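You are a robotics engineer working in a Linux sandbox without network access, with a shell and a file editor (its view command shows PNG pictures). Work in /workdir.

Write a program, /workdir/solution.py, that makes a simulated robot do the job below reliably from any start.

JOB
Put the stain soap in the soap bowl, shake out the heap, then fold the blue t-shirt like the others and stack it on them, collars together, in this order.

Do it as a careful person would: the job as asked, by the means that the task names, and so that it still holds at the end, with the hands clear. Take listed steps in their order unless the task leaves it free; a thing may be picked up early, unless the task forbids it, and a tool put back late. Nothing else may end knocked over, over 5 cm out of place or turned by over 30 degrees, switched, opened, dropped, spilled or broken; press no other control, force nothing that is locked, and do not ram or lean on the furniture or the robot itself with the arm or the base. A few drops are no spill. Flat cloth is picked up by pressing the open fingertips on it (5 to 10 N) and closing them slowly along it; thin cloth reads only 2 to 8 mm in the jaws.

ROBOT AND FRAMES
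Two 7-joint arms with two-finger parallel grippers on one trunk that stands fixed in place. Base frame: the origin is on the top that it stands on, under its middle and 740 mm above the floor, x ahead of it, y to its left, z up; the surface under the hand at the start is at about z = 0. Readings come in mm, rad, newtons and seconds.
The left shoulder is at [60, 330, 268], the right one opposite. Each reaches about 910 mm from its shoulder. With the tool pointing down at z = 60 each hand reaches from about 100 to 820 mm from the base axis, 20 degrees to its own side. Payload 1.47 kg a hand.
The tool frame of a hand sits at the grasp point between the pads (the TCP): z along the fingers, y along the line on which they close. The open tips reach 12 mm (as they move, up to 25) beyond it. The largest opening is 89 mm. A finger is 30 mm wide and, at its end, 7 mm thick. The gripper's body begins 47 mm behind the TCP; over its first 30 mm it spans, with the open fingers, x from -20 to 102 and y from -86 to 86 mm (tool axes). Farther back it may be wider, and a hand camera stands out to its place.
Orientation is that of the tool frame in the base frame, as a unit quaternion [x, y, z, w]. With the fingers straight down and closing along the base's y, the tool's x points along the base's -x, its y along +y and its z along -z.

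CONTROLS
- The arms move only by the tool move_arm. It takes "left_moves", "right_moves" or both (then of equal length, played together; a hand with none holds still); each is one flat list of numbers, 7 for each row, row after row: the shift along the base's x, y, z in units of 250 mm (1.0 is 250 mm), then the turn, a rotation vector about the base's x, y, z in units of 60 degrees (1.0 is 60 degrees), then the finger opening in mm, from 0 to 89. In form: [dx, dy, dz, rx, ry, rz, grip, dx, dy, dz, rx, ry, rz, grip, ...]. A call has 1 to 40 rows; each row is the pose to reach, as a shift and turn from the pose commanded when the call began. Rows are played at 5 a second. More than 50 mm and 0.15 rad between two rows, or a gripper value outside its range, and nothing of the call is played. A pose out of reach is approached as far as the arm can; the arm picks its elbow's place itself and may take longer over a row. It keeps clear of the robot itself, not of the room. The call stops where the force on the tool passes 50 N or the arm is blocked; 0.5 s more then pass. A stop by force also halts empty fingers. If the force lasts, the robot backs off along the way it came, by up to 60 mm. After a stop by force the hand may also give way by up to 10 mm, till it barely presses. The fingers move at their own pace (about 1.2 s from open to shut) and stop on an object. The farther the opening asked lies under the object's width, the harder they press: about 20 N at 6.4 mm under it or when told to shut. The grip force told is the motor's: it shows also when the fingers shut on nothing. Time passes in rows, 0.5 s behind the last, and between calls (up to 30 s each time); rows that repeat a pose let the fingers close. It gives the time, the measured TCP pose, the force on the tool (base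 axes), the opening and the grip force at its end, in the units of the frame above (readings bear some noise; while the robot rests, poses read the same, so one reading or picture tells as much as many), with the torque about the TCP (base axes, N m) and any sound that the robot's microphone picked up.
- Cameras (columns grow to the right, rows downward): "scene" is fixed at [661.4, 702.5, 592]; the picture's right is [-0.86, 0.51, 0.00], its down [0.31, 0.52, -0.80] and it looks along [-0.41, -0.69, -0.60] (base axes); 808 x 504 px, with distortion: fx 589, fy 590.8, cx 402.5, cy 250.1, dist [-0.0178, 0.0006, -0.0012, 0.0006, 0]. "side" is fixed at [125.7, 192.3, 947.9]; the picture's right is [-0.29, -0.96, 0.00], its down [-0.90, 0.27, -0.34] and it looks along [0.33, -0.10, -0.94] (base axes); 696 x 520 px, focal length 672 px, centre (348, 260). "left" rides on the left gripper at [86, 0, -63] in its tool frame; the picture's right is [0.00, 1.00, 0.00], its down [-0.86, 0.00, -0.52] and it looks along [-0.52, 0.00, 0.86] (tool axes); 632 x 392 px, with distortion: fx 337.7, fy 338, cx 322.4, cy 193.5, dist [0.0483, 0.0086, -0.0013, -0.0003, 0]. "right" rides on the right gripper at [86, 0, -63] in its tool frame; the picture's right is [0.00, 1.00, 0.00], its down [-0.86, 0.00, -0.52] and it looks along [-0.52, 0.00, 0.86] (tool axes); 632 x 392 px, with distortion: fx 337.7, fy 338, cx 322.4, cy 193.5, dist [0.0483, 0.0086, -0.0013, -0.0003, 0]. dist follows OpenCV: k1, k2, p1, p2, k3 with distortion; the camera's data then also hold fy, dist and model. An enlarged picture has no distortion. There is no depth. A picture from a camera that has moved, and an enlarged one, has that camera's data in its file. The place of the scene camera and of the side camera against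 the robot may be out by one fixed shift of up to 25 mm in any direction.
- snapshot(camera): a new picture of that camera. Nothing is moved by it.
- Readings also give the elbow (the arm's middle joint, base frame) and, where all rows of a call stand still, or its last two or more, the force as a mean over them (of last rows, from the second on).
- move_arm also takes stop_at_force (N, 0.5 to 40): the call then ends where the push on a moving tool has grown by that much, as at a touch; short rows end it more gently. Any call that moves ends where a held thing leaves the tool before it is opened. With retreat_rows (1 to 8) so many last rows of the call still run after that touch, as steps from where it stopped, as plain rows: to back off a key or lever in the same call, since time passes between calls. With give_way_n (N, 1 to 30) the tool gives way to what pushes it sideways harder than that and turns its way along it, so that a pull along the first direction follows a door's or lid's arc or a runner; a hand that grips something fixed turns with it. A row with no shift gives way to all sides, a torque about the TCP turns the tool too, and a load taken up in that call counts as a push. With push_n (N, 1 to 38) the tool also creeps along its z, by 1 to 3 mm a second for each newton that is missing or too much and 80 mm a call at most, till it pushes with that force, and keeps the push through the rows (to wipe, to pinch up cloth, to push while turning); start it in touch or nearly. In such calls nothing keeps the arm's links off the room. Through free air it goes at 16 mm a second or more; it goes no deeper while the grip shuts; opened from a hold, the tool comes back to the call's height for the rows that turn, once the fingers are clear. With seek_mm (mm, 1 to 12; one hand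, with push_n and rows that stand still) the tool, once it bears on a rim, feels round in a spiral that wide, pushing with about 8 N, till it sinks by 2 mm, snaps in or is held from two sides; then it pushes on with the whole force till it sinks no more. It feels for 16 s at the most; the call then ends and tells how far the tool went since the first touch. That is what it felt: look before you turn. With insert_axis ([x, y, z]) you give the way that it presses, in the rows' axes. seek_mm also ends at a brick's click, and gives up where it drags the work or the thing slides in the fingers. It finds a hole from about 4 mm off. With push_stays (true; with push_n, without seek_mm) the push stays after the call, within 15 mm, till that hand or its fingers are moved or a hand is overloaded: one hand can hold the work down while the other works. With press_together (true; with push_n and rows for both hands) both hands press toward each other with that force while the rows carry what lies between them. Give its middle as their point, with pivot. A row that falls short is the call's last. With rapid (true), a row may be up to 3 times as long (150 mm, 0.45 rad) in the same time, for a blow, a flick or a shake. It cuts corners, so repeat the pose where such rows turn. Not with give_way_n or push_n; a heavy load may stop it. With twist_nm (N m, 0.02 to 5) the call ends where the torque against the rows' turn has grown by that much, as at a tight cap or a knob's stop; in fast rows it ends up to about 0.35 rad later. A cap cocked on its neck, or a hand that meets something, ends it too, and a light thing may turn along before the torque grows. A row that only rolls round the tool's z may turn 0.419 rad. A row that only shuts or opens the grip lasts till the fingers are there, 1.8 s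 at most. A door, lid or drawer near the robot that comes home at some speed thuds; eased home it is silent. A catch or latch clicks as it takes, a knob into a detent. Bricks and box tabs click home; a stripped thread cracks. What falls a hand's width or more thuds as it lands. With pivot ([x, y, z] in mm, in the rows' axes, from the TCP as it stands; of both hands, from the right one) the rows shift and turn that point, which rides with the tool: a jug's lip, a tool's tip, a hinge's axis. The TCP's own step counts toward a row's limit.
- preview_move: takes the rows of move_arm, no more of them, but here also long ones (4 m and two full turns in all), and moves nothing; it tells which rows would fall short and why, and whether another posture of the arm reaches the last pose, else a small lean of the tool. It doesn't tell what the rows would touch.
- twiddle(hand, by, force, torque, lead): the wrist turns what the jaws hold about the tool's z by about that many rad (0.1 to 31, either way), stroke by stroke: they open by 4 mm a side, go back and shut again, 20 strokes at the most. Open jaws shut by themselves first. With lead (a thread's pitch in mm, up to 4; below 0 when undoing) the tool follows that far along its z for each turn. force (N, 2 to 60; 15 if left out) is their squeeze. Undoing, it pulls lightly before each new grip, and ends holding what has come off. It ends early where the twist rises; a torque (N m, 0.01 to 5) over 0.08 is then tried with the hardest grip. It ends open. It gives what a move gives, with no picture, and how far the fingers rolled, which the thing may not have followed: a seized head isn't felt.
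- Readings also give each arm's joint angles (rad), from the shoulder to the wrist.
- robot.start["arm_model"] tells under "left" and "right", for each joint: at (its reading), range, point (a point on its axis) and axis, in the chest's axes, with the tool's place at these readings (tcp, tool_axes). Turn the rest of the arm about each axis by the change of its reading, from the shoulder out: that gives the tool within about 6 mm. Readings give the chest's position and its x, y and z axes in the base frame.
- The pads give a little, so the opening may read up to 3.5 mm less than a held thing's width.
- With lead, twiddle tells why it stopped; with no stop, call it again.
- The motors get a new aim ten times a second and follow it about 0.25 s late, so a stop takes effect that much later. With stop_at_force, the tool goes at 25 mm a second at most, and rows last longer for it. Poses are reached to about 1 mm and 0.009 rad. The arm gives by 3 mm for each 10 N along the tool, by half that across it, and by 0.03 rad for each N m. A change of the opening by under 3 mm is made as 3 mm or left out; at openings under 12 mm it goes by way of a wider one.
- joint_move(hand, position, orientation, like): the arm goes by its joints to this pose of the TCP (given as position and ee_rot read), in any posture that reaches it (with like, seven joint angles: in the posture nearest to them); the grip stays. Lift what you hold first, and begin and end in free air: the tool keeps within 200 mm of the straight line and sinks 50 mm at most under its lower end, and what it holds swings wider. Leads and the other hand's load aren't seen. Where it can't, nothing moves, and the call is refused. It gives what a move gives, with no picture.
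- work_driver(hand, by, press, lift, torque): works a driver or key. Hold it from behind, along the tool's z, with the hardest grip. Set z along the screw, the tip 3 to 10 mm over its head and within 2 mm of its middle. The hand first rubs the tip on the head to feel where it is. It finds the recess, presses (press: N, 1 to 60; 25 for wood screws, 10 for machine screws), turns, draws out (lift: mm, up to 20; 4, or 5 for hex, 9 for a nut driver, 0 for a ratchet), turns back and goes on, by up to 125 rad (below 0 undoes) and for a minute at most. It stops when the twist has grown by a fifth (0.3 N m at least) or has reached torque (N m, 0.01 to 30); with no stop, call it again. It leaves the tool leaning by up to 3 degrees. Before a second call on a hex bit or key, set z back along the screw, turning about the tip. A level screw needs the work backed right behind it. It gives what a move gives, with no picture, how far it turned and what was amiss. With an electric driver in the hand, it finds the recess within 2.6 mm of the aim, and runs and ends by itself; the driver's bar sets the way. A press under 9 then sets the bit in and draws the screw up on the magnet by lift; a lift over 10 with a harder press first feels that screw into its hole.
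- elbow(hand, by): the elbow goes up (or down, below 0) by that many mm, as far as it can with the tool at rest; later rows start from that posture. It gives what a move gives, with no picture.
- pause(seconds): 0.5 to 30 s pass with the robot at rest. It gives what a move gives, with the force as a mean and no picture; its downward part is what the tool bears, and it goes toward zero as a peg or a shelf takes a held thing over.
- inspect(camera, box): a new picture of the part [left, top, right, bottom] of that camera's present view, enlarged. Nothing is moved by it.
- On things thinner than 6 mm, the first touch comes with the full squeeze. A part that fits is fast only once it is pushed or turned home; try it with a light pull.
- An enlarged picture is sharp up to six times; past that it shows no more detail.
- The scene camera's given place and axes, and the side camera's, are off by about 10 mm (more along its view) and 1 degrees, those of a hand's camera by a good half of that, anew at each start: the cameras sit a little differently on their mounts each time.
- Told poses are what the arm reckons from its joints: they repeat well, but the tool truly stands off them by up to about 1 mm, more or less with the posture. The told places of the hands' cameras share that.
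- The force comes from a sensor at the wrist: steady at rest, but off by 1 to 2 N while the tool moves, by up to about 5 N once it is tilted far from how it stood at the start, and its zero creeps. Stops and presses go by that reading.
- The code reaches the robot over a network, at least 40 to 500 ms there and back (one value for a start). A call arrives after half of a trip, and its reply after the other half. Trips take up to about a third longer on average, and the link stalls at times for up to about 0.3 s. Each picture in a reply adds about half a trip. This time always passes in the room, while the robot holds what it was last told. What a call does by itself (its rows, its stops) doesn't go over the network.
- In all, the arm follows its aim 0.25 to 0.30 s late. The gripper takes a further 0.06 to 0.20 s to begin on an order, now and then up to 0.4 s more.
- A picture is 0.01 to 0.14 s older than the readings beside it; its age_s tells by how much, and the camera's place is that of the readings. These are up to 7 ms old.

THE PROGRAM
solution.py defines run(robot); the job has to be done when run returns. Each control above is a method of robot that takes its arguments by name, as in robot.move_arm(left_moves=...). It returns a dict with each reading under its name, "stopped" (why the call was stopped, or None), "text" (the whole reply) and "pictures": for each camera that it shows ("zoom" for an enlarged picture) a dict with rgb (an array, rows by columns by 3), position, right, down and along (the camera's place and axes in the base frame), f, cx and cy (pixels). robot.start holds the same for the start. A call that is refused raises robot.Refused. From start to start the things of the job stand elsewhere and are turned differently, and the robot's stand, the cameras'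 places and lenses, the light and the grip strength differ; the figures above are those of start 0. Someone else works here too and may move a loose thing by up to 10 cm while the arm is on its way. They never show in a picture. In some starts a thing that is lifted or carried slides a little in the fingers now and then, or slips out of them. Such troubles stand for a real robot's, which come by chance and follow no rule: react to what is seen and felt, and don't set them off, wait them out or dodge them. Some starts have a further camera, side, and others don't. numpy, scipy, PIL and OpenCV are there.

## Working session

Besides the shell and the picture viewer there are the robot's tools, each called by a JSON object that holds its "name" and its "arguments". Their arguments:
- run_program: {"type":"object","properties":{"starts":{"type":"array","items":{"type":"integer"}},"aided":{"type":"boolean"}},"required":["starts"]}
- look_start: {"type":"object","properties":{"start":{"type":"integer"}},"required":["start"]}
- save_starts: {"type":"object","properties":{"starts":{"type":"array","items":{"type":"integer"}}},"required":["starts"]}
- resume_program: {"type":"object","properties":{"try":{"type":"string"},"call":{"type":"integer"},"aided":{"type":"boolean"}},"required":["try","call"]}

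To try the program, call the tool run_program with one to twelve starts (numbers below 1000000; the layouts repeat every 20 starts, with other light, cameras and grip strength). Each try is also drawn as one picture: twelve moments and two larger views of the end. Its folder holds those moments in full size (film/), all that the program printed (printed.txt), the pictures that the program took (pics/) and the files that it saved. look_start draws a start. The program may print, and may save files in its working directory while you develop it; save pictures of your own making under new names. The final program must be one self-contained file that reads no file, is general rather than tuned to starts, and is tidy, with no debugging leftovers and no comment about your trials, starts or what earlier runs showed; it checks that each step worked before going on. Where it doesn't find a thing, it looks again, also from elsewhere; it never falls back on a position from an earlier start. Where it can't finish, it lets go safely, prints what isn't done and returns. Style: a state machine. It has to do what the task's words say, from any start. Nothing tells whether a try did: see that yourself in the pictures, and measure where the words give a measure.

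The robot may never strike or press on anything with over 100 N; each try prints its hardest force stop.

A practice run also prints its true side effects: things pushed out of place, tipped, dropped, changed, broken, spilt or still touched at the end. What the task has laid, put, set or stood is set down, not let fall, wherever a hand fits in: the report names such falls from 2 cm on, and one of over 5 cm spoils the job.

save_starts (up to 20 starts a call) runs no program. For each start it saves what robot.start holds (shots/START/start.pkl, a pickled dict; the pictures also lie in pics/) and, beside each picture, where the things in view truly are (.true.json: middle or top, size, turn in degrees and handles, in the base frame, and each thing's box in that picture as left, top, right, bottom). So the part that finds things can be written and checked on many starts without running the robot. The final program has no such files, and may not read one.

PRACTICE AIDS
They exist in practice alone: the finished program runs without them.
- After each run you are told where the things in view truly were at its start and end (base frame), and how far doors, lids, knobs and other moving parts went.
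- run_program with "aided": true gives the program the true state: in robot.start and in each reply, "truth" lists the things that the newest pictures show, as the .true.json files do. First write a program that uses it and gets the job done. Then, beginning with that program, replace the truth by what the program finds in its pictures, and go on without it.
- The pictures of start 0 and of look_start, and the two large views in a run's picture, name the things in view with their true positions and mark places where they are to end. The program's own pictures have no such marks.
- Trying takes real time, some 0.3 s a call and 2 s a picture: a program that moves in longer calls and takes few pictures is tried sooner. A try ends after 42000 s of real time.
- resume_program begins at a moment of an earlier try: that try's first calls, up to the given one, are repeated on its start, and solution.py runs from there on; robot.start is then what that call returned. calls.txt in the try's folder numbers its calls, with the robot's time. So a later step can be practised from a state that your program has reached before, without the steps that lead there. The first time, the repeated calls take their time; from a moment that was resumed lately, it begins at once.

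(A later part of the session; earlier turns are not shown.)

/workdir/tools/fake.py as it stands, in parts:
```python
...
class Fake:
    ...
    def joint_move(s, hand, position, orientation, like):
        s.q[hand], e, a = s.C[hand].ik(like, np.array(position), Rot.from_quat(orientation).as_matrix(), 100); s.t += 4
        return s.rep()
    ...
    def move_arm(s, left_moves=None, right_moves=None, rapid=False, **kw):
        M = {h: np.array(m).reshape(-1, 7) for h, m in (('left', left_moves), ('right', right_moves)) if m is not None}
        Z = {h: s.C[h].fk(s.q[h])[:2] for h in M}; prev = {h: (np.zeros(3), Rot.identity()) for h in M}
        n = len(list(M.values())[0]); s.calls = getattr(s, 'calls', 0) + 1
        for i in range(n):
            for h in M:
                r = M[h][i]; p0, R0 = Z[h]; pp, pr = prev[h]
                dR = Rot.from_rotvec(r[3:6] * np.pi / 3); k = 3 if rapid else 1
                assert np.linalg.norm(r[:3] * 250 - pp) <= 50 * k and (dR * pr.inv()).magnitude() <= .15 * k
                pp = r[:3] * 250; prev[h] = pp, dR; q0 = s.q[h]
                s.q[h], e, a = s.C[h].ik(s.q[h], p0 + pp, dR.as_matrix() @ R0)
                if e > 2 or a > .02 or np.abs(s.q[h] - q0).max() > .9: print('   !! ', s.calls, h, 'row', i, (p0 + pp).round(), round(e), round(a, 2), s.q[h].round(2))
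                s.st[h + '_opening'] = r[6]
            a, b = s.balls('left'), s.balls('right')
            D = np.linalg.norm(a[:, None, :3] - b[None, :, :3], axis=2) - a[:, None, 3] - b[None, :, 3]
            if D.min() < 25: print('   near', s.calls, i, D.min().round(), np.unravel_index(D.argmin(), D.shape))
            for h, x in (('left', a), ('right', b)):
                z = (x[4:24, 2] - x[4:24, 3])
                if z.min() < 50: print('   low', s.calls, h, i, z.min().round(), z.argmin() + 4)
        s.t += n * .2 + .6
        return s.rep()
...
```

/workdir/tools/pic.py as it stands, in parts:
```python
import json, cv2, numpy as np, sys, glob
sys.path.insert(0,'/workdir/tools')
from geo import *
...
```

View /workdir/view/a.jpg

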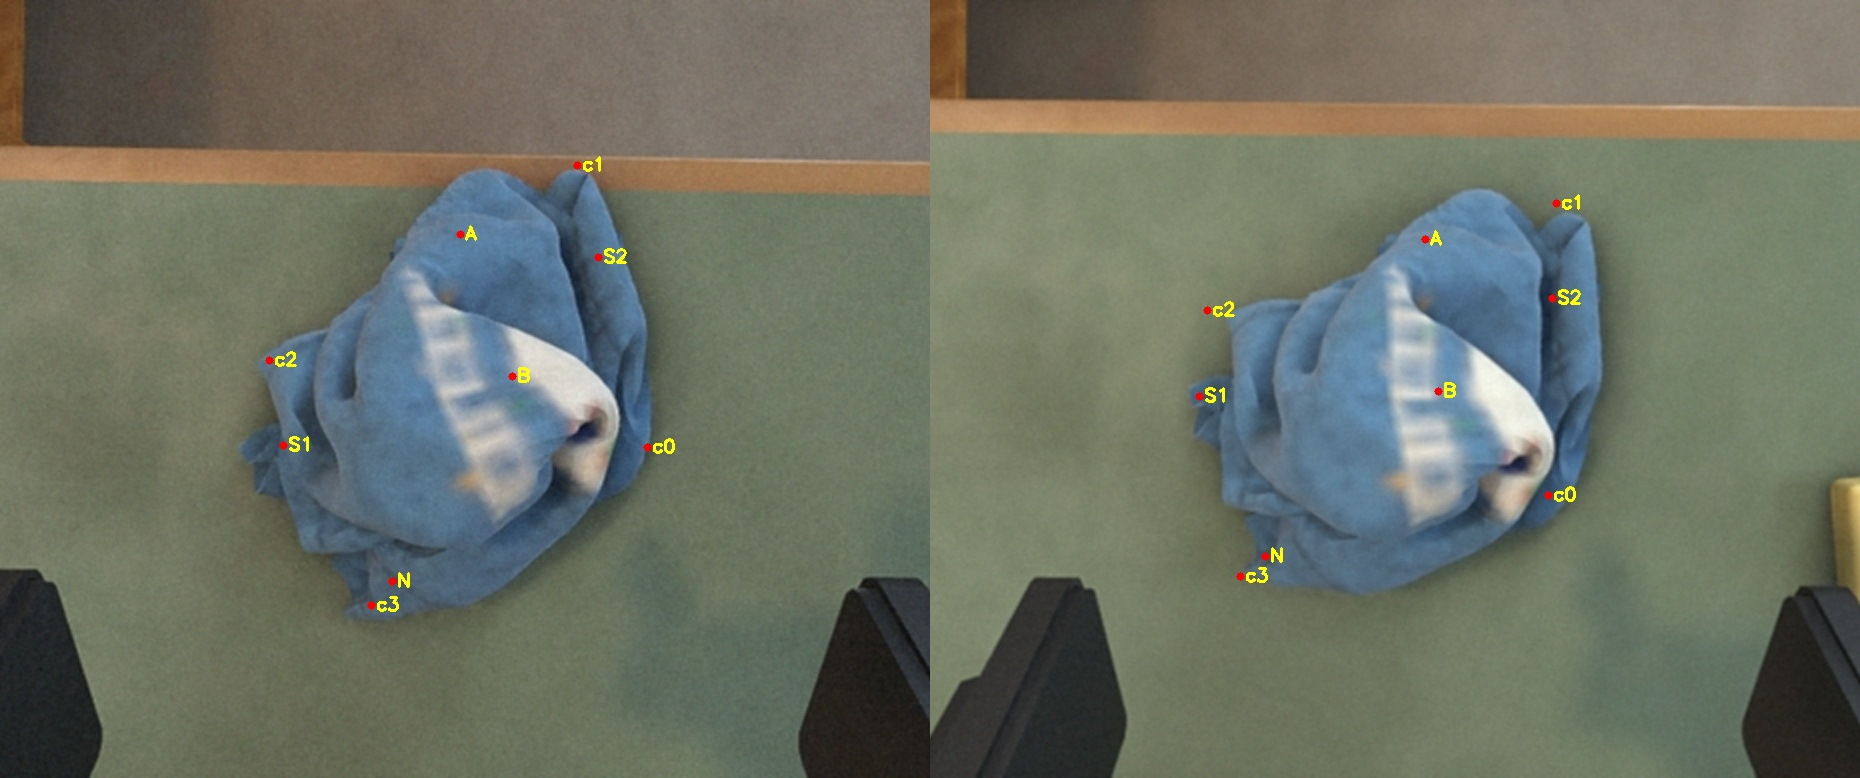

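```bash
mkdir -p /workdir/src; cd /workdir; cat > src/a_motion.py <<'E'
import itertools

import cv2
import numpy as np
from scipy.optimize import least_squares
from scipy.spatial.transform import Rotation as Rot

HANDS = ('left', 'right')
OTHER = {'left': 'right', 'right': 'left'}
SIDE = {'left': 1, 'right': -1}
TIP = 24.0                      # the shut fingertips reach this far beyond the TCP
DOWN = Rot.from_quat([1, 0, 0, 0])


class Trouble(Exception):
    """A step went wrong in a way that calls for letting go and looking again."""


def unit(degrees):
    return np.array([np.cos(np.radians(degrees)), np.sin(np.radians(degrees))])


def heading(v):
    return float(np.degrees(np.arctan2(v[1], v[0])))


def wrap(angle, period=360.0):
    return (angle + period / 2) % period - period / 2


def norm(v):
    return np.linalg.norm(v, axis=-1)


def at(xy, z):
    return np.array([xy[0], xy[1], z], float)


def tool(camera, lean=0.0, toward=None):
    """Fingers down with the hand camera on the side `camera`, then leaning to the heading `toward`."""
    axis = at(unit((camera if toward is None else toward) - 90), 0)
    return Rot.from_rotvec(np.radians(lean) * axis) * Rot.from_euler('z', camera, degrees=True) * DOWN


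def tcp_of(pose):
    return pose[0] - TIP * pose[1].apply([0, 0, 1])


def between(a, b, share):
    turn = (b[1] * a[1].inv()).as_rotvec()
    return a[0] + share * (b[0] - a[0]), Rot.from_rotvec(share * turn) * a[1]


class Arm:
    """Kinematics of one arm, for many postures at once."""

    def __init__(self, model, chest):
        self.zero = np.array(model['at'])
        self.limits = np.array(model['range'])
        self.points = np.array(model['point']) + chest
        self.axes = np.array(model['axis']) / norm(np.array(model['axis']))[:, None]
        self.tcp = np.array(model['tcp']) + chest
        self.frame = Rot.from_matrix(np.array(model['tool_axes']).T).as_matrix()
        self.skew = [np.cross(np.eye(3), a) for a in self.axes]
        self.base = self.points[0, :2]

    def forward(self, q):
        turn, shift = np.tile(np.eye(3), (len(q), 1, 1)), np.zeros((len(q), 3))
        points, axes = [], []
        for i, k in enumerate(self.skew):
            points.append(turn @ self.points[i] + shift)
            axes.append(turn @ self.axes[i])
            a = (q[:, i] - self.zero[i])[:, None, None]
            turn = turn @ (np.eye(3) + np.sin(a) * k + (1 - np.cos(a)) * (k @ k))
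            shift = points[-1] - turn @ self.points[i]
        return turn @ self.tcp + shift, turn @ self.frame, np.stack(points, 1), np.stack(axes, 1)

    def inverse(self, q, tcp, frame, steps, freedom=(1, 1, .4, 1, 1, 1, 1)):
        """Damped least squares from q; gives the postures and what is left of the error."""
        weight = np.array(freedom)
        for step in range(steps + 1):
            t, m, points, axes = self.forward(q)
            error = np.c_[(tcp - t) / 300, Rot.from_matrix(frame @ m.transpose(0, 2, 1)).as_rotvec()]
            if step == steps:
                return q, norm(error)
            jac = np.concatenate([np.cross(axes, t[:, None] - points) / 300, axes], 2) * weight[:, None] ** .5
            gain = np.linalg.solve(jac.transpose(0, 2, 1) @ jac + 5e-4 * np.eye(6), error[..., None])
            dq = (jac @ gain)[..., 0] * weight ** .5
            q = np.clip(q + dq / np.maximum(1, abs(dq).max(1, keepdims=True) / .4), *self.limits.T)

    def posture(self, tcp, frame):
        """The elbow-up posture for each pose."""
        out = tcp[:, :2] - self.base
        bearing = np.arctan2(out[:, 1], out[:, 0])
        spin = np.arctan2(frame[:, 1, 0], frame[:, 0, 0]) - bearing
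        q = np.tile([0, 0, 0, 1.9, 0, 1.2, 0], (len(tcp), 1))
        axes = self.forward(q[:1])[3][0]
        q[:, 0] = bearing * np.sign(axes[0, 2])
        q[:, 6] = wrap(spin, 2 * np.pi) * np.sign(axes[6, 2])
        return self.inverse(q, tcp, frame, 12, (1, 1, .02, 1, 1, 1, 1))

    def balls(self, q):
        """The arm as balls (x, y, z, radius): column, upper arm, forearm, wrist, gripper and camera."""
        t, m, p, _ = self.forward(q)
        y, z = m[:, :, 1], m[:, :, 2]
        camera = t + m @ [86, 0, -70]
        rods = [(p[:, 0] - [0, 0, 230], p[:, 0], 60, 4), (p[:, 0], p[:, 2], 60, 5), (p[:, 3], p[:, 4], 55, 6),
                (p[:, 4] + 20 * z, t - 180 * z, 50, 2), (t - 150 * z, t - 85 * z, 44, 2),
                (t - 55 * z - 42 * y, t - 55 * z + 42 * y, 26, 3), (camera, camera, 24, 1), (t - 15 * z, t, 20, 2)]
        return np.stack([np.c_[a + k * (b - a), np.full(len(q), r)]
                         for a, b, r, n in rods for k in np.linspace(0, 1, n)], 1)

    def follow(self, paths, counts, start=None):
        """Tracks paths of fingertip poses; gives for each its first posture, its strain and its balls."""
        tips = np.array([[p[0] for p in path] for path in paths])
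        turns = [Rot.concatenate([path[k][1] for path in paths]) for k in range(len(paths[0]))]
        frame = turns[0].as_matrix()
        if start is None:
            q, miss = self.posture(tips[:, 0] - TIP * frame[:, :, 2], frame)
        else:
            q, miss = np.tile(start, (len(paths), 1)), np.zeros(len(paths))
        postures, jump = [q], np.zeros(len(paths))
        for k, count in enumerate(counts):
            turn = (turns[k + 1] * turns[k].inv()).as_rotvec()
            for share in np.arange(1, count + 1) / count:
                frame = (Rot.from_rotvec(share * turn) * turns[k]).as_matrix()
                tip = tips[:, k] + share * (tips[:, k + 1] - tips[:, k])
                q, error = self.inverse(q, tip - TIP * frame[:, :, 2], frame, 4)
                miss, jump = np.maximum(miss, error), np.maximum(jump, abs(q - postures[-1]).max(1))
                postures.append(q)
        q = np.stack(postures, 1)
        balls = self.balls(q.reshape(-1, 7)).reshape(*q.shape[:2], -1, 4)
        over = lambda x: np.maximum(x, 0).reshape(len(paths), -1).max(1)
        room = np.minimum(q - self.limits[:, 0], self.limits[:, 1] - q)
        hand, links = balls[:, :, 15:], balls[:, :, 9:17]
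        strain = (2000 * over(miss - .004) + 30 * over(jump - .6) + 100 * over(.12 - room) + 30 * over(1.0 - q[..., 3])
                  + 20 * over(.45 - abs(q[..., 5])) + 5 * over(abs(q[..., 6]) - 2.4)
                  + over(90 + links[..., 3] - links[..., 2]) / 5 + over(38 - hand[:, :, :-2, 2])
                  + over(85 + hand[..., 3] - norm(hand[..., :2] - self.base) - np.maximum(hand[..., 2] - 330, 0)) / 2
                  + over(85 + balls[:, :, 9:, 3] - norm(balls[:, :, 9:, :2])) / 2)
        return q[:, 0], strain, balls


def gap(a, b):
    """Least distance between two arms' balls that move in step."""
    return (norm(a[..., :, None, :3] - b[..., None, :, :3]) - a[..., :, None, 3] - b[..., None, :, 3]).min()


class Option:
    """One way for a hand to do a step: a path of fingertip poses, its cost and the choices behind it."""

    def __init__(self, path, cost=0.0, **choices):
        self.path, self.cost, self.posture = path, cost, None
        self.__dict__.update(choices)


class Rig:
    """The two arms, moved by fingertip poses."""
    FEASIBLE = 25.0

    def __init__(self, robot):
        self.robot, self.last = robot, robot.start
        chest = np.array(robot.start['chest position'])
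        self.arms = {h: Arm(robot.start['arm_model'][h], chest) for h in HANDS}
        self.pose = {h: self.measured(h) for h in HANDS}
        self.grip = {h: min(89.0, round(self.opening(h))) for h in HANDS}

    def measured(self, hand):
        turn = Rot.from_quat(self.last[hand + '_ee_rot'])
        return np.array(self.last[hand + '_position']) + TIP * turn.apply([0, 0, 1]), turn

    def opening(self, hand):
        return self.last[hand + '_opening']

    def force(self, hand):
        return np.array(self.last[hand + '_force'])

    def joints(self, hand):
        return np.array(self.last[hand + '_joint angles'])

    @staticmethod
    def rest_pose(hand):
        return np.array([330.0, 370.0 * SIDE[hand], 360.0]), tool(0, 10)

    def choose(self, options, here=False):
        """The cheapest option for each hand that is in reach and clear of the other arm, and its cost."""
        paths = [o.path for group in options.values() for o in group]
        tips = np.array([[p[0] for p in path] for path in paths])
        turns = [Rot.concatenate([path[k][1] for path in paths]) for k in range(tips.shape[1])]
        counts = [int(max(norm(tips[:, k + 1] - tips[:, k]).max() / 90,
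                          (turns[k + 1] * turns[k].inv()).magnitude().max() / .35)) + 1 for k in range(len(turns) - 1)]
        ranked = {}
        for hand in HANDS:
            group = options.get(hand) or [Option([self.pose[hand] if here else self.rest_pose(hand)] * len(turns))]
            if hand in options:
                postures, strain, balls = self.arms[hand].follow([o.path for o in group], counts,
                                                                 self.joints(hand) if here else None)
            else:
                postures, strain, balls = self.arms[hand].follow([group[0].path[:1]], [], self.joints(hand) if here else None)
                strain[:] = 0
            total = strain + [o.cost for o in group]
            ranked[hand] = [(total[i], group[i], postures[i], balls[i].astype(np.float32)) for i in np.argsort(total)[:14]]
        best, best_cost = None, np.inf
        for left, right in sorted(itertools.product(*ranked.values()), key=lambda pair: pair[0][0] + pair[1][0]):
            cost = left[0] + right[0]
            if cost >= best_cost:
                break
            cost += max(0, 50 - gap(left[3], right[3])) ** 2 / 50
            if cost < best_cost:
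                best, best_cost = dict(zip(HANDS, (left, right))), cost
        for hand in options:
            best[hand][1].posture = best[hand][2]
        return {hand: best[hand][1] for hand in options}, best_cost

    def rows(self, hand, steps):
        tcp, turn = tcp_of(self.pose[hand]), self.pose[hand][1]
        return [float(v) for pose, grip in steps
                for v in (*(tcp_of(pose) - tcp) / 250, *(pose[1] * turn.inv()).as_rotvec() / (np.pi / 3), grip)]

    def play(self, plan, **how):
        """Plays rows of (pose, opening) for one or both hands; raises Trouble where they fall short."""
        total = len(next(iter(plan.values())))
        size = -(-total // -(-total // 40))
        touching = 'push_n' in how or 'stop_at_force' in how
        for first in range(0, total, size):
            part = {hand: steps[first:first + size] for hand, steps in plan.items()}
            self.last = self.robot.move_arm(**{h + '_moves': self.rows(h, s) for h, s in part.items()}, **how)
            short = False
            for hand, steps in part.items():
                aim, self.grip[hand] = steps[-1]
                now = self.measured(hand)
                off = norm(now[0] - aim[0]) > 14 or (now[1] * aim[1].inv()).magnitude() > .08
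                self.pose[hand] = now if off or touching or self.last['stopped'] else aim
                short |= off
            if not touching and (short or self.last['stopped']):
                raise Trouble(self.last['stopped'] or 'a move fell short')

    def move(self, paths, grip=None, step=48.0, hold=0, **how):
        """Moves the hands in step through their fingertip poses, by at most `step` mm a row."""
        turn = min(.44, step * .003) if step > 50 else .145
        now, plan = {h: self.pose[h] for h in paths}, {h: [] for h in paths}
        grips = {h: self.grip[h] if grip is None else grip for h in paths}
        for aims in zip(*paths.values()):
            aims = dict(zip(paths, aims))
            count = 1
            for hand, aim in aims.items():
                angle = (aim[1] * now[hand][1].inv()).magnitude()
                count = max(count, int((norm(aim[0] - now[hand][0]) + TIP * angle) / step) + 1, int(angle / turn) + 1)
            for hand, aim in aims.items():
                plan[hand] += [(between(now[hand], aim, k / count), grips[hand]) for k in range(1, count + 1)]
            now = aims
        if step > 50:
            how['rapid'] = True
        self.play({h: steps + steps[-1:] * hold for h, steps in plan.items()}, **how)

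    def shift(self, hands, by, **how):
        self.move({h: [(self.pose[h][0] + by, self.pose[h][1])] for h in hands}, **how)

    def set_grip(self, hands, opening):
        self.play({h: [(self.pose[h], opening)] for h in hands})

    def jump(self, hand, pose, posture=None):
        """Goes by the joints to a pose in free air."""
        tcp = tcp_of(pose)
        if posture is None:
            posture = self.arms[hand].posture(tcp[None], pose[1].as_matrix()[None])[0][0]
        if abs(posture - self.joints(hand)).max() < .25 and norm(pose[0] - self.pose[hand][0]) < 5:
            return
        try:
            self.last = self.robot.joint_move(hand=hand, position=tcp.tolist(), orientation=pose[1].as_quat().tolist(),
                                              like=[float(v) for v in posture])
        except self.robot.Refused as refusal:
            raise Trouble(str(refusal))
        self.pose[hand] = pose
        if self.last['stopped'] or norm(self.measured(hand)[0] - pose[0]) > 14:
            self.pose[hand] = self.measured(hand)
            raise Trouble(self.last['stopped'] or 'a move fell short')

    def rest(self, hands=HANDS):
        for hand in sorted(hands, key=lambda h: -self.pose[h][0][2]):
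            self.jump(hand, self.rest_pose(hand))

    def approach(self, chosen, opening):
        """Brings the hands to the first poses of their options, and any idle hand to rest."""
        self.rest([h for h in HANDS if h not in chosen or self.pose[h][0][1] * SIDE[h] < 300])
        self.set_grip(chosen, opening)
        for hand, option in chosen.items():
            self.jump(hand, option.path[0], option.posture)
E
cat > src/dev_log.py <<'E'


# ---- development only
import os, time, traceback, json
START = int(os.getcwd().split('start')[-1].split('_')[0]) if '_start' in os.getcwd() else 0
LOG = open('log.txt', 'a') if '_start' in os.getcwd() else None
T0 = time.time()
def log(*a): print(*a, file=LOG, flush=True)
def r0(v): return np.round(np.array(v, float)).astype(int).tolist()
class Spy:
    def __init__(s, robot):
        s.r = robot; s.start = robot.start; s.Refused = robot.Refused; s.n = 0; s.truth = {}; s.note(robot.start)
    def note(s, L):
        for t in L.get('truth') or []: s.truth[t['name']] = t
    def __getattr__(s, name):
        def call(**kw):
            t = time.time(); s.n += 1
            try: L = getattr(s.r, name)(**kw)
            except s.Refused as e: log(s.n, name, 'REFUSED', e); raise
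            s.note(L); head = '%d %s t %.1f real %.0f' % (s.n, name, L.get('time_s', 0), time.time() - t)
            if name in ('snapshot', 'inspect'):
                b = [x for x in L.get('truth') or [] if 'blue' in x['name']]
                log(head, kw.get('camera'), {k: (b[0].get(k) if k in ('lies_open', 'top_z') else r0(b[0].get(k, 0))) for k in ('own_corners', 'neck', 'lies_open', 'top_z')} if b else '')
                if LOG and L.get('truth'): json.dump(L['truth'], open('truth_%03d.json' % s.n, 'w'))
            elif name == 'preview_move': log(head, L['text'][:600])
            else:
                hs = [h for h in HANDS if h + '_moves' in kw or kw.get('hand') == h] or HANDS
                n = len(kw.get(hs[0] + '_moves', [])) // 7
                odd = [l for l in L['text'].split('\n') if any(w in l for w in ('reach', 'meet', 'short', 'sound', 'thud'))]
                log(head, n or '', {k: v for k, v in kw.items() if k in ('push_n', 'stop_at_force', 'rapid')} or '', *['%s %s %s %s' % (h[0].upper(), r0(L[h + '_position']), L[h + '_opening'], L[h + '_force']) for h in hs], L['stopped'] or '', odd or '', '| q', *[np.round(L[h + '_joint angles'], 1).tolist() for h in hs])
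            return L
        return call
    def thing(s, name): return [t for k, t in s.truth.items() if name in k][0]
E
cat > src/e4.py <<'E'
#          stage 1 pair, hem inset, side fold, half fold, carry
V = {23: ('S1c1', 15, 'two', 'B45', 45), 25: ('S1c1', 26, 'sym', 'A45', 45), 27: ('c3c1', 15, 'two', 'A0', 90), 28: ('c3c1', 26, 'sym', 'B45', 90),
     29: ('S1c0', 15, 'sym', 'B0', 45), 31: ('S1c0', 26, 'two', 'B1', 0), 33: ('c3c0', 20, 'sym', 'A1', 1), 34: ('c2c1', 20, 'two', 'B45', 1),
     35: ('c2c1', 20, 'sym', 'B1', 45), 30: ('S1c1', 20, 'two', 'B0', 90), 259: ('c3c1', 20, 'sym', 'A45', 90), 21: ('S1c1', 20, 'sym', 'B45', 45)}
FAR = {3: 680, 5: 690, 7: 630, 8: 710, 9: 680, 11: 690, 13: 700, 14: 650, 15: 660, 10: 680, 19: 690, 1: 700}
LEANS = ((0, 0), (20, 2), (35, 6), (-15, 3))
def low(xy, lean, z=0): return at(xy, z + 13 * abs(np.sin(np.radians(lean))))
def survey(g):
    for h in HANDS: g.robot.snapshot(camera=h)
    g.rest()
    for h in HANDS:
        s = SIDE[h]
        for p, c in (((400, 330 * s, 560), 0), ((400, 0, 560), -70 * s), ((480, 330 * s, 400), 60 * s)):
            g.jump(h, (np.array(p, float), tool(c, 31))); g.robot.snapshot(camera=h)
        g.rest([h])
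def look(g, c, z=590):
    h = 'left' if c[1] > -60 else 'right'
    g.rest([OTHER[h]]); g.set_grip([h], 89)
    g.jump(h, (at((c[0] - 60, c[1]), z), tool(0, 31))); g.robot.snapshot(camera=h)
    g.shift([h], np.array([60, 140 * SIDE[h], -30.]), step=120, hold=2); g.robot.snapshot(camera=h); g.robot.snapshot(camera='scene')
    return g.robot.thing('blue')
def soap(g):
    for k in range(3):
        s = g.robot.thing('stain'); b = np.array(g.robot.thing('soap bowl')['centre'][:2]); c = np.array(s['centre'][:2])
        if norm(c - b) < 40: return
        best = []
        for h in HANDS:
            O = []
            for flip, (lean, cost), turn in itertools.product((0, 180), LEANS, (0, 45, -45, 90, -90, 135, -135)):
                R, Q = tool(s['yaw'] + flip, lean), tool(s['yaw'] + flip + turn, lean)
                O.append(Option([(at(c, 190), R), (low(c, lean, 4), R), (at(c, 190), R), (at(b, 150), Q), (low(b, lean, 10), Q), (at(b, 130), Q)], cost + abs(turn) / 90))
            best.append(g.choose({h: O}))
        ch, cost = min(best, key=lambda b: b[1]); (h, o), = ch.items(); log('soap', h, cost)
        g.approach(ch, 70); g.robot.snapshot(camera=h)
        if norm(np.array(g.robot.thing('stain')['centre'][:2]) - c) > 5: continue
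        try:
            g.move({h: o.path[1:2]}); g.set_grip([h], 36); g.move({h: o.path[2:5]}); g.set_grip([h], 58); g.move({h: o.path[5:]})
        except Trouble as e: log('soap trouble', e); g.set_grip([h], 70); g.shift([h], np.array([0, 0, 120.]))
        g.robot.snapshot(camera=h); look(g, (400, 0))
def place(g, outline):
    pile = g.robot.thing('red'); bowl = np.array(g.robot.thing('soap bowl')['centre'][:2]); out = []
    P = np.concatenate([np.linspace(a, b, 6) for a, b in zip(outline, outline[1:] + outline[:1])])
    for th in range(-20, 41, 5):
        u, n = unit(th), unit(th + 90)
        X, Y = [a.ravel() for a in np.meshgrid(np.arange(150, 400, 10.), np.arange(-300, 300, 10.))]
        W = np.c_[X, Y][:, None] + P[:, :1] * u + P[:, 1:] * n; D = W - pile['centre'][:2]
        dp = norm(np.maximum(np.stack([abs(D @ unit(pile['yaw'])) - 120, abs(D @ unit(pile['yaw'] + 90)) - 125], -1), 0))
        o = lambda x: np.maximum(x, 0).max(1) ** 2
        c = o(50 - dp) + o(125 - norm(W - bowl)) * 2 + o(W[..., 0] - FAR.get(START % 20, 680) + 10) + o(170 - norm(W)) + sum(o(215 - norm(W - [60, 330 * s])) for s in (1, -1))
        c = c + .2 * th ** 2 + .002 * Y ** 2 + .01 * (X - 200) ** 2; i = c.argmin(); out.append((c[i], np.array([X[i], Y[i]]), th))
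    c, e, th = min(out, key=lambda a: a[0]); log('place', round(c), e, th); return e, th
def pinch(g, ch, z=8):
    g.move({h: [(o.path[1][0] + [0, 0, z], o.path[1][1])] for h, o in ch.items()})
    g.play({h: [(g.pose[h], g.grip[h])] * (4 + z // 4) + [(g.pose[h], 0)] for h in ch}, push_n=7)
    for h in ch: g.grip[h] = 0
def release(g, ch, w=40):
    g.set_grip(ch, w); g.move({h: o.path[-1:] for h, o in ch.items()}, step=40)
def lay_path(h, p, cam, lean, lean1, pitch, turn, end, th, span, far):
    u, n = unit(th), unit(th + 90) * SIDE[h] * span / 2; R = tool(cam, lean); c1 = cam + turn
    hang = end + u * 250; A = tool(c1, pitch, th); Q = tool(c1, lean1)
    return [(at(p, 170), R), (low(p, lean), R), (at(p, 170), R), (at(hang + n, 610), A), (at(end + u * far + n, 540), A), (at(end + u * (far - 40) + n, 420), A),
            (at(end + u * 250 + n, 170), tool(c1, 20, th)), (at(end + u * 80 + n, 50), Q), (low(end + n, lean1, 8), Q), (at(end + n, 130), Q)]
def spread(g, grips, outline, span=None, z=8, far=540):
    end, th = place(g, outline); best = []
    for order in (grips, grips[::-1]):
        turn = wrap(th + 90 - heading(order[0][0] - order[1][0]))
        if abs(turn) > 130: continue
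        O = {}
        for h, (p, closing) in zip(HANDS, order):
            O[h] = []
            for flip, (lean, c0), (lean1, c1), pitch, extra in itertools.product((90, -90), LEANS, LEANS[::3], (40, 58), (0,) if span else (0, 45, -45)):
                a = (h, p, closing + flip, lean, lean1, pitch, turn + extra, end, th)
                O[h].append(Option(lay_path(*a, span or 380, far), c0 + c1 + abs(extra) / 20, args=a))
        best.append(g.choose(O))
    ch, cost = min(best, key=lambda b: b[1]); log('spread', [round(b[1], 1) for b in best], {h: r0(o.args[2:7]) for h, o in ch.items()})
    if cost > 60: raise Trouble('no plan')
    g.approach(ch, 45)
    for h in ch: g.robot.snapshot(camera=h)
    pinch(g, ch, z)
    d = norm(grips[0][0] - grips[1][0]); d = min(d, span or d)
    path = lambda d: {h: lay_path(*o.args, d, far) for h, o in ch.items()}
    g.move({h: p[2:4] for h, p in path(d).items()}, step=80)
    if min(g.opening(h) for h in ch) < .8: log('MISSED'); g.move({h: p[6:9] for h, p in path(d).items()}, step=80); release(g, ch); return
    if not span:
        g.move({h: p[3:4] for h, p in path(470).items()}, stop_at_force=2.5); d = norm(g.pose['left'][0] - g.pose['right'][0]) - 15; log('span', d)
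    P = path(d); u = at(unit(th), 0)
    g.play({h: [((P[h][3][0] + a * u + [0, 0, b], P[h][3][1]), 0) for a, b in ((0, 0), (70, -40), (-50, -10), (70, -40), (-50, -10), (70, -40), (0, 0))] for h in ch}, rapid=True)
    g.robot.snapshot(camera='scene')
    E = path(d - 12)
    g.move({h: P[h][4:8] + E[h][8:9] for h in ch}, step=70)
    for h in ch: ch[h].path = E[h]
    release(g, ch)
def fold(g, jobs, hands=None, tag=''):
    """jobs: (from, to, closing, turn); the cloth goes over in an arc"""
    best = []
    for order in hands or (itertools.permutations(HANDS, len(jobs))):
        O = {}
        for h, (p, q, closing, turn, z1) in zip(order, jobs):
            O[h] = []; r = norm(q - p) / 2
            for flip, (lean, c0), (lean1, c1) in itertools.product((90, -90), LEANS, LEANS):
                R, Q = tool(closing + flip, lean), tool(closing + flip + turn, lean1)
                arc = [(at(p + (q - p) * s, 8 + r * k + z1 * s), between((p, R), (q, Q), s)[1]) for s, k in ((.12, .4), (.35, .72), (.6, .72), (.85, .35))]
                O[h].append(Option([(at(p, 130), R), (low(p, lean), R)] + arc + [(low(q, lean1, z1), Q), (at(q + (q - p) / r * 8, 130), Q)], c0 + c1))
        best.append(g.choose(O))
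    ch, cost = min(best, key=lambda b: b[1]); log('fold', tag, [round(b[1], 1) for b in best], list(ch))
    if cost > 40: return False
    g.approach(ch, 45); pinch(g, ch, 8 if 'side' in tag else 16)
    g.move({h: o.path[2:7] for h, o in ch.items()}, step=35); g.robot.snapshot(camera='scene'); release(g, ch)
    return True
def carry(g, grips, out, flip):
    pile = g.robot.thing('red'); th = wrap(pile['yaw'] - 90, 180); u, n = unit(th), unit(th + 90); end = np.array(pile['centre'][:2]) - u * 110
    mid = np.mean([p for p, _ in grips], 0); best = []
    turn = wrap(th - (out if flip else out + 180)); d = norm(grips[0][0] - grips[-1][0])
    for order in itertools.permutations(HANDS, len(grips)):
        O = {}
        for h, (p, closing) in zip(order, grips):
            O[h] = []; rel = p - mid; off = unit(heading(rel) + turn) * norm(rel); e = end + off
            t = turn - (2 * wrap(closing - out, 180) if flip and abs(wrap(closing - out, 180)) < 60 else 0)
            for f, (lean, c0), (lean1, c1) in itertools.product((90, -90), LEANS, LEANS):
                R, Q = tool(closing + f, lean), tool(closing + f + t, lean1); back = p - unit(out) * 200
                O[h].append(Option([(at(p, 130), R), (low(p, lean), R), (at(p - unit(out) * 70, 150), R), (at(back, 330), R), (at(e + u * 250, 340), Q), (at(e + u * 240, 260), Q), (at(e + u * 120, 170), Q), (at(e + u * 30, 85), Q), (low(e, lean1, 52), Q), (at(e - u * 20, 170), Q)], c0 + c1))
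        best.append(g.choose(O))
    ch, cost = min(best, key=lambda b: b[1]); log('carry', turn, [round(b[1], 1) for b in best], list(ch))
    if cost > 60: return
    g.approach(ch, 60); pinch(g, ch, 24)
    g.move({h: o.path[2:5] for h, o in ch.items()}); g.robot.snapshot(camera='scene')
    g.move({h: o.path[5:9] for h, o in ch.items()}, step=35); release(g, ch, 45)
def corners(b, c, u):
    C = np.array(b['corners'])[:, :2]; n = np.array([-u[1], u[0]]); o = np.argsort(C @ u); a, f = C[o[:2]], C[o[2:]]
    return a[np.argsort(-a @ n)], f[np.argsort(-f @ n)]
def end_grips(E, out, kind, ia=15, ib=22):
    u, n = unit(out), (E[0] - E[1]) / norm(E[0] - E[1])
    if kind == 1: return [(E.mean(0) - ia * u, out)]
    return [(E[i] - u * {0: ia, 45: 17, 90: ib}[kind] - s * n * {0: ib, 45: 17, 90: ia}[kind], heading(u * np.cos(np.radians(kind)) + s * n * np.sin(np.radians(kind)))) for i, s in ((0, 1), (1, -1))]
def main(g):
    pair, inset, side, half, cry = V.get(START, V[23]); R = g.robot
    survey(g); soap(g)
    b = look(g, R.thing('blue')['centre']); c = np.array(b['centre'][:2]); a = heading(np.array(b['neck'][:2]) - c)
    def heap(x, y, closing): return c + x * unit(a) + y * unit(a + 90), a + closing
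    H = {'S1': heap(66, -84, 40), 'c3': heap(108, -2, 90), 'c1': heap(-112, 6, 90), 'c0': heap(-8, 78, 90), 'c2': heap(24, -88, 10)}
    spread(g, [H[pair[:2]], H[pair[2:]]], [(0, 220), (380, 190), (380, -190), (0, -220)], z=20, far=480)
    FULL = [(0, 178), (290, 178), (320, 245), (420, 260), (480, 70), (480, -70), (420, -260), (320, -245), (290, -178), (0, -178)]
    for k in range(3):
        b = look(g, R.thing('blue')['centre']); oc = np.array(b['own_corners'])[:, :2]; c = np.array(b['centre'][:2]); nk = np.array(b['neck'][:2])
        if k and b['lies_open'] > .8 or time.time() - T0 > 3600 or k == 2: break
        if norm(oc[0] - oc[1]) > 230:
            n = (oc[0] - oc[1]) / norm(oc[0] - oc[1]); u = np.array([-n[1], n[0]]); u *= np.sign(u @ (c - oc[0])); G = []
            for p, s in ((oc[0], 1), (oc[1], -1)): G.append((p - s * n * 19 + u * inset, heading(u)))
            spread(g, G, FULL, 312)
        else:
            spread(g, [(p + 15 * (c - p) / norm(c - p), heading(p - c)) for p in oc[2:]], [(0, 250), (380, 190), (380, -190), (0, -250)], far=480)
    if b['lies_open'] < .7: return
    hem = oc[:2].mean(0); u = (nk - hem) / norm(nk - hem); n = np.array([-u[1], u[0]]); th = heading(u)
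    def over(p, z1=14):
        s = np.sign((p - hem) @ n); p = p - s * n * 15
        return p, p - 2 * s * n * (s * (p - hem) @ n - 100), th + 90, 0, z1
    hems = sorted(oc[:2] + 20 * u, key=lambda p: -(p @ n)); sl = sorted(oc[2:], key=lambda p: -(p @ n))
    for i in (0, 1):
        if side == 'two' and fold(g, [over(hems[i]), over(sl[i], 18)], tag='side'): b = look(g, c); continue
        fold(g, [over(sl[i], 18)], tag='side sleeve')
        if side == 'two': fold(g, [over(hems[i])], tag='side hem')
        b = look(g, c)
    if side == 'sym':
        if not fold(g, [over(p) for p in hems], tag='side hems'):
            for p in hems: fold(g, [over(p)], tag='side hem')
        b = look(g, c)
    near, far = corners(b, c, u); kind = int(half[1:])
    E, T, out = (near, far, th + 180) if half[0] == 'B' else (far, near, th); L = abs((far.mean(0) - near.mean(0)) @ u)
    G = end_grips(E, out, kind)
    fold(g, [(p, p - unit(out) * (L - 36), cl, -2 * wrap(cl - out, 180), 26) for p, cl in G], tag='half')
    b = look(g, T.mean(0) + unit(out) * 100); near, far = corners(b, c, u)
    out += 180; carry(g, end_grips(far if half[0] == 'B' else near, out, cry, 20, 25), out, half[0] == 'B')
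    look(g, R.thing('red')['centre'])
def run(robot):
    g = Rig(Spy(robot))
    try: main(g)
    except Trouble as e:
        log('TROUBLE', e); print('trouble', e)
        try: g.robot.snapshot(camera='scene')
        except Exception: pass
    except Exception: log(traceback.format_exc()); print('crash')
E
cat > tools/fake2.py <<'E'
"""Kinematics-only stand-in, with a crude scripted truth, for catching code errors."""
import sys; sys.path.insert(0,'/workdir/tools')
from fake import *
class Fake2(Fake):
    def __init__(s,n):
        super().__init__(n); s.T=s.start['truth']; s.held={}
    def rep(s):
        r=super().rep(); r['truth']=s.T; r['stopped']=None; return r
    def snapshot(s,camera): return s.rep()
    def move_arm(s,**kw):
        r=super().move_arm(**kw)
        for h in('left','right'):
            if r[h+'_opening']==0: s.st[h+'_opening']=r[h+'_opening']=3.
        return r
E
cat > /tmp/t.py <<'E'
import sys,time; sys.path.insert(0,'tools'); from fake2 import *
src=open('solution.py').read()
G={}; exec(src,G)
for st in ([int(a) for a in sys.argv[1:]] or G['V']):
    G={}; exec(src,G); G['START']=st; G['log']=lambda *a: None if str(a[0])[0].isdigit() else print('  ',*a)
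    f=Fake2(st); print('start',st,G['V'][st]); b=[t for t in f.T if 'blue' in t['name']][0]; unit=G['unit']
    sp=G['spread']; pl=G['place']; S={'k':0}
    def place(g,o): S['p']=pl(g,o); return S['p']
    def W(a,c): e,th=S['p']; return list(e+a*unit(th)+c*unit(th+90))+[2]
    def spread(g,*a,**k):
        sp(g,*a,**k); S['k']+=1
        if S['k']==1: b.update(own_corners=[W(340,170),W(350,-170),W(0,200),W(0,-200)],neck=W(0,0),centre=W(180,0),lies_open=.6)
        else: b.update(own_corners=[W(-15,175),W(-15,-175),W(380,255),W(380,-255)],neck=W(455,0),centre=W(230,0),lies_open=.95,corners=[W(-15,107),W(-15,-107),W(465,107),W(465,-107)])
    fo=G['fold']
    def fold(g,*a,**k):
        r=fo(g,*a,**k)
        if k.get('tag')=='half': b['corners']=[W(a,c) for a in((225,465) if G['V'][st][3][0]=='B' else(-15,225)) for c in(107,-107)]
        return r
    so=G['soap']
    def soap(g):
        lk=G['look']
        def look(*a): s=g.robot.thing('stain'); s['centre']=g.robot.thing('soap bowl')['centre']; return lk(*a)
        G['look']=look; so(g); G['look']=lk
    G.update(place=place,spread=spread,fold=fold,soap=soap); t=time.time(); G['run'](f); print('  sim',round(f.t),'cpu',round(time.time()-t))
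E
cat src/a_motion.py src/dev_log.py src/e4.py > solution.py; timeout 500 python3 /tmp/t.py 23 25 2>&1 | cut -c1-200
```

```text
start 23 ('S1c1', 15, 'two', 'B45', 45)
   soap right 0.0
   place 120 [ 250. -170.] 10
   spread [np.float64(8.7)] {'left': [281, 0, 0, 58, -24], 'right': [331, 0, -15, 58, -24]}
   span 455.04153718290837
   place 1046 [ 210. -150.] 15
   spread [np.float64(19.0)] {'left': [-78, 0, 0, 58, 3], 'right': [-78, 0, -15, 58, 3]}
   fold side [np.float64(1.8), np.float64(2.9)] ['left', 'right']
   fold side [np.float64(13.3), np.float64(412.1)] ['left', 'right']
   fold half [np.float64(5.1), np.float64(639.5)] ['left', 'right']
   TROUBLE a move fell short
trouble a move fell short
  sim 244 cpu 1
start 25 ('S1c1', 26, 'sym', 'A45', 45)
   soap right 0.0
   place 80 [ 250. -130.] 10
   spread [np.float64(9.7)] {'left': [271, 0, 0, 58, -14], 'right': [321, 0, -15, 58, -14]}
   span 455.02418454955443
   place 389 [ 210. -110.] 15
   spread [np.float64(17.0)] {'left': [-78, 0, 0, 58, 3], 'right': [-258, 0, -15, 58, 3]}
   fold side sleeve [np.float64(0.0), np.float64(2.0)] ['left']
   fold side sleeve [np.float64(207.2), np.float64(0.0)] ['right']
   fold side hems [np.float64(94.4), np.float64(101.5)] ['left', 'right']
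   fold side hem [np.float64(1.7), np.float64(0.6)] ['right']
   fold side hem [np.float64(0.0), np.float64(3.2)] ['left']
   fold half [np.float64(5.2), np.float64(417.4)] ['left', 'right']
   carry 9.0 [np.float64(1040.7), np.float64(2030.9)] ['left', 'right']
  sim 274 cpu 2
```

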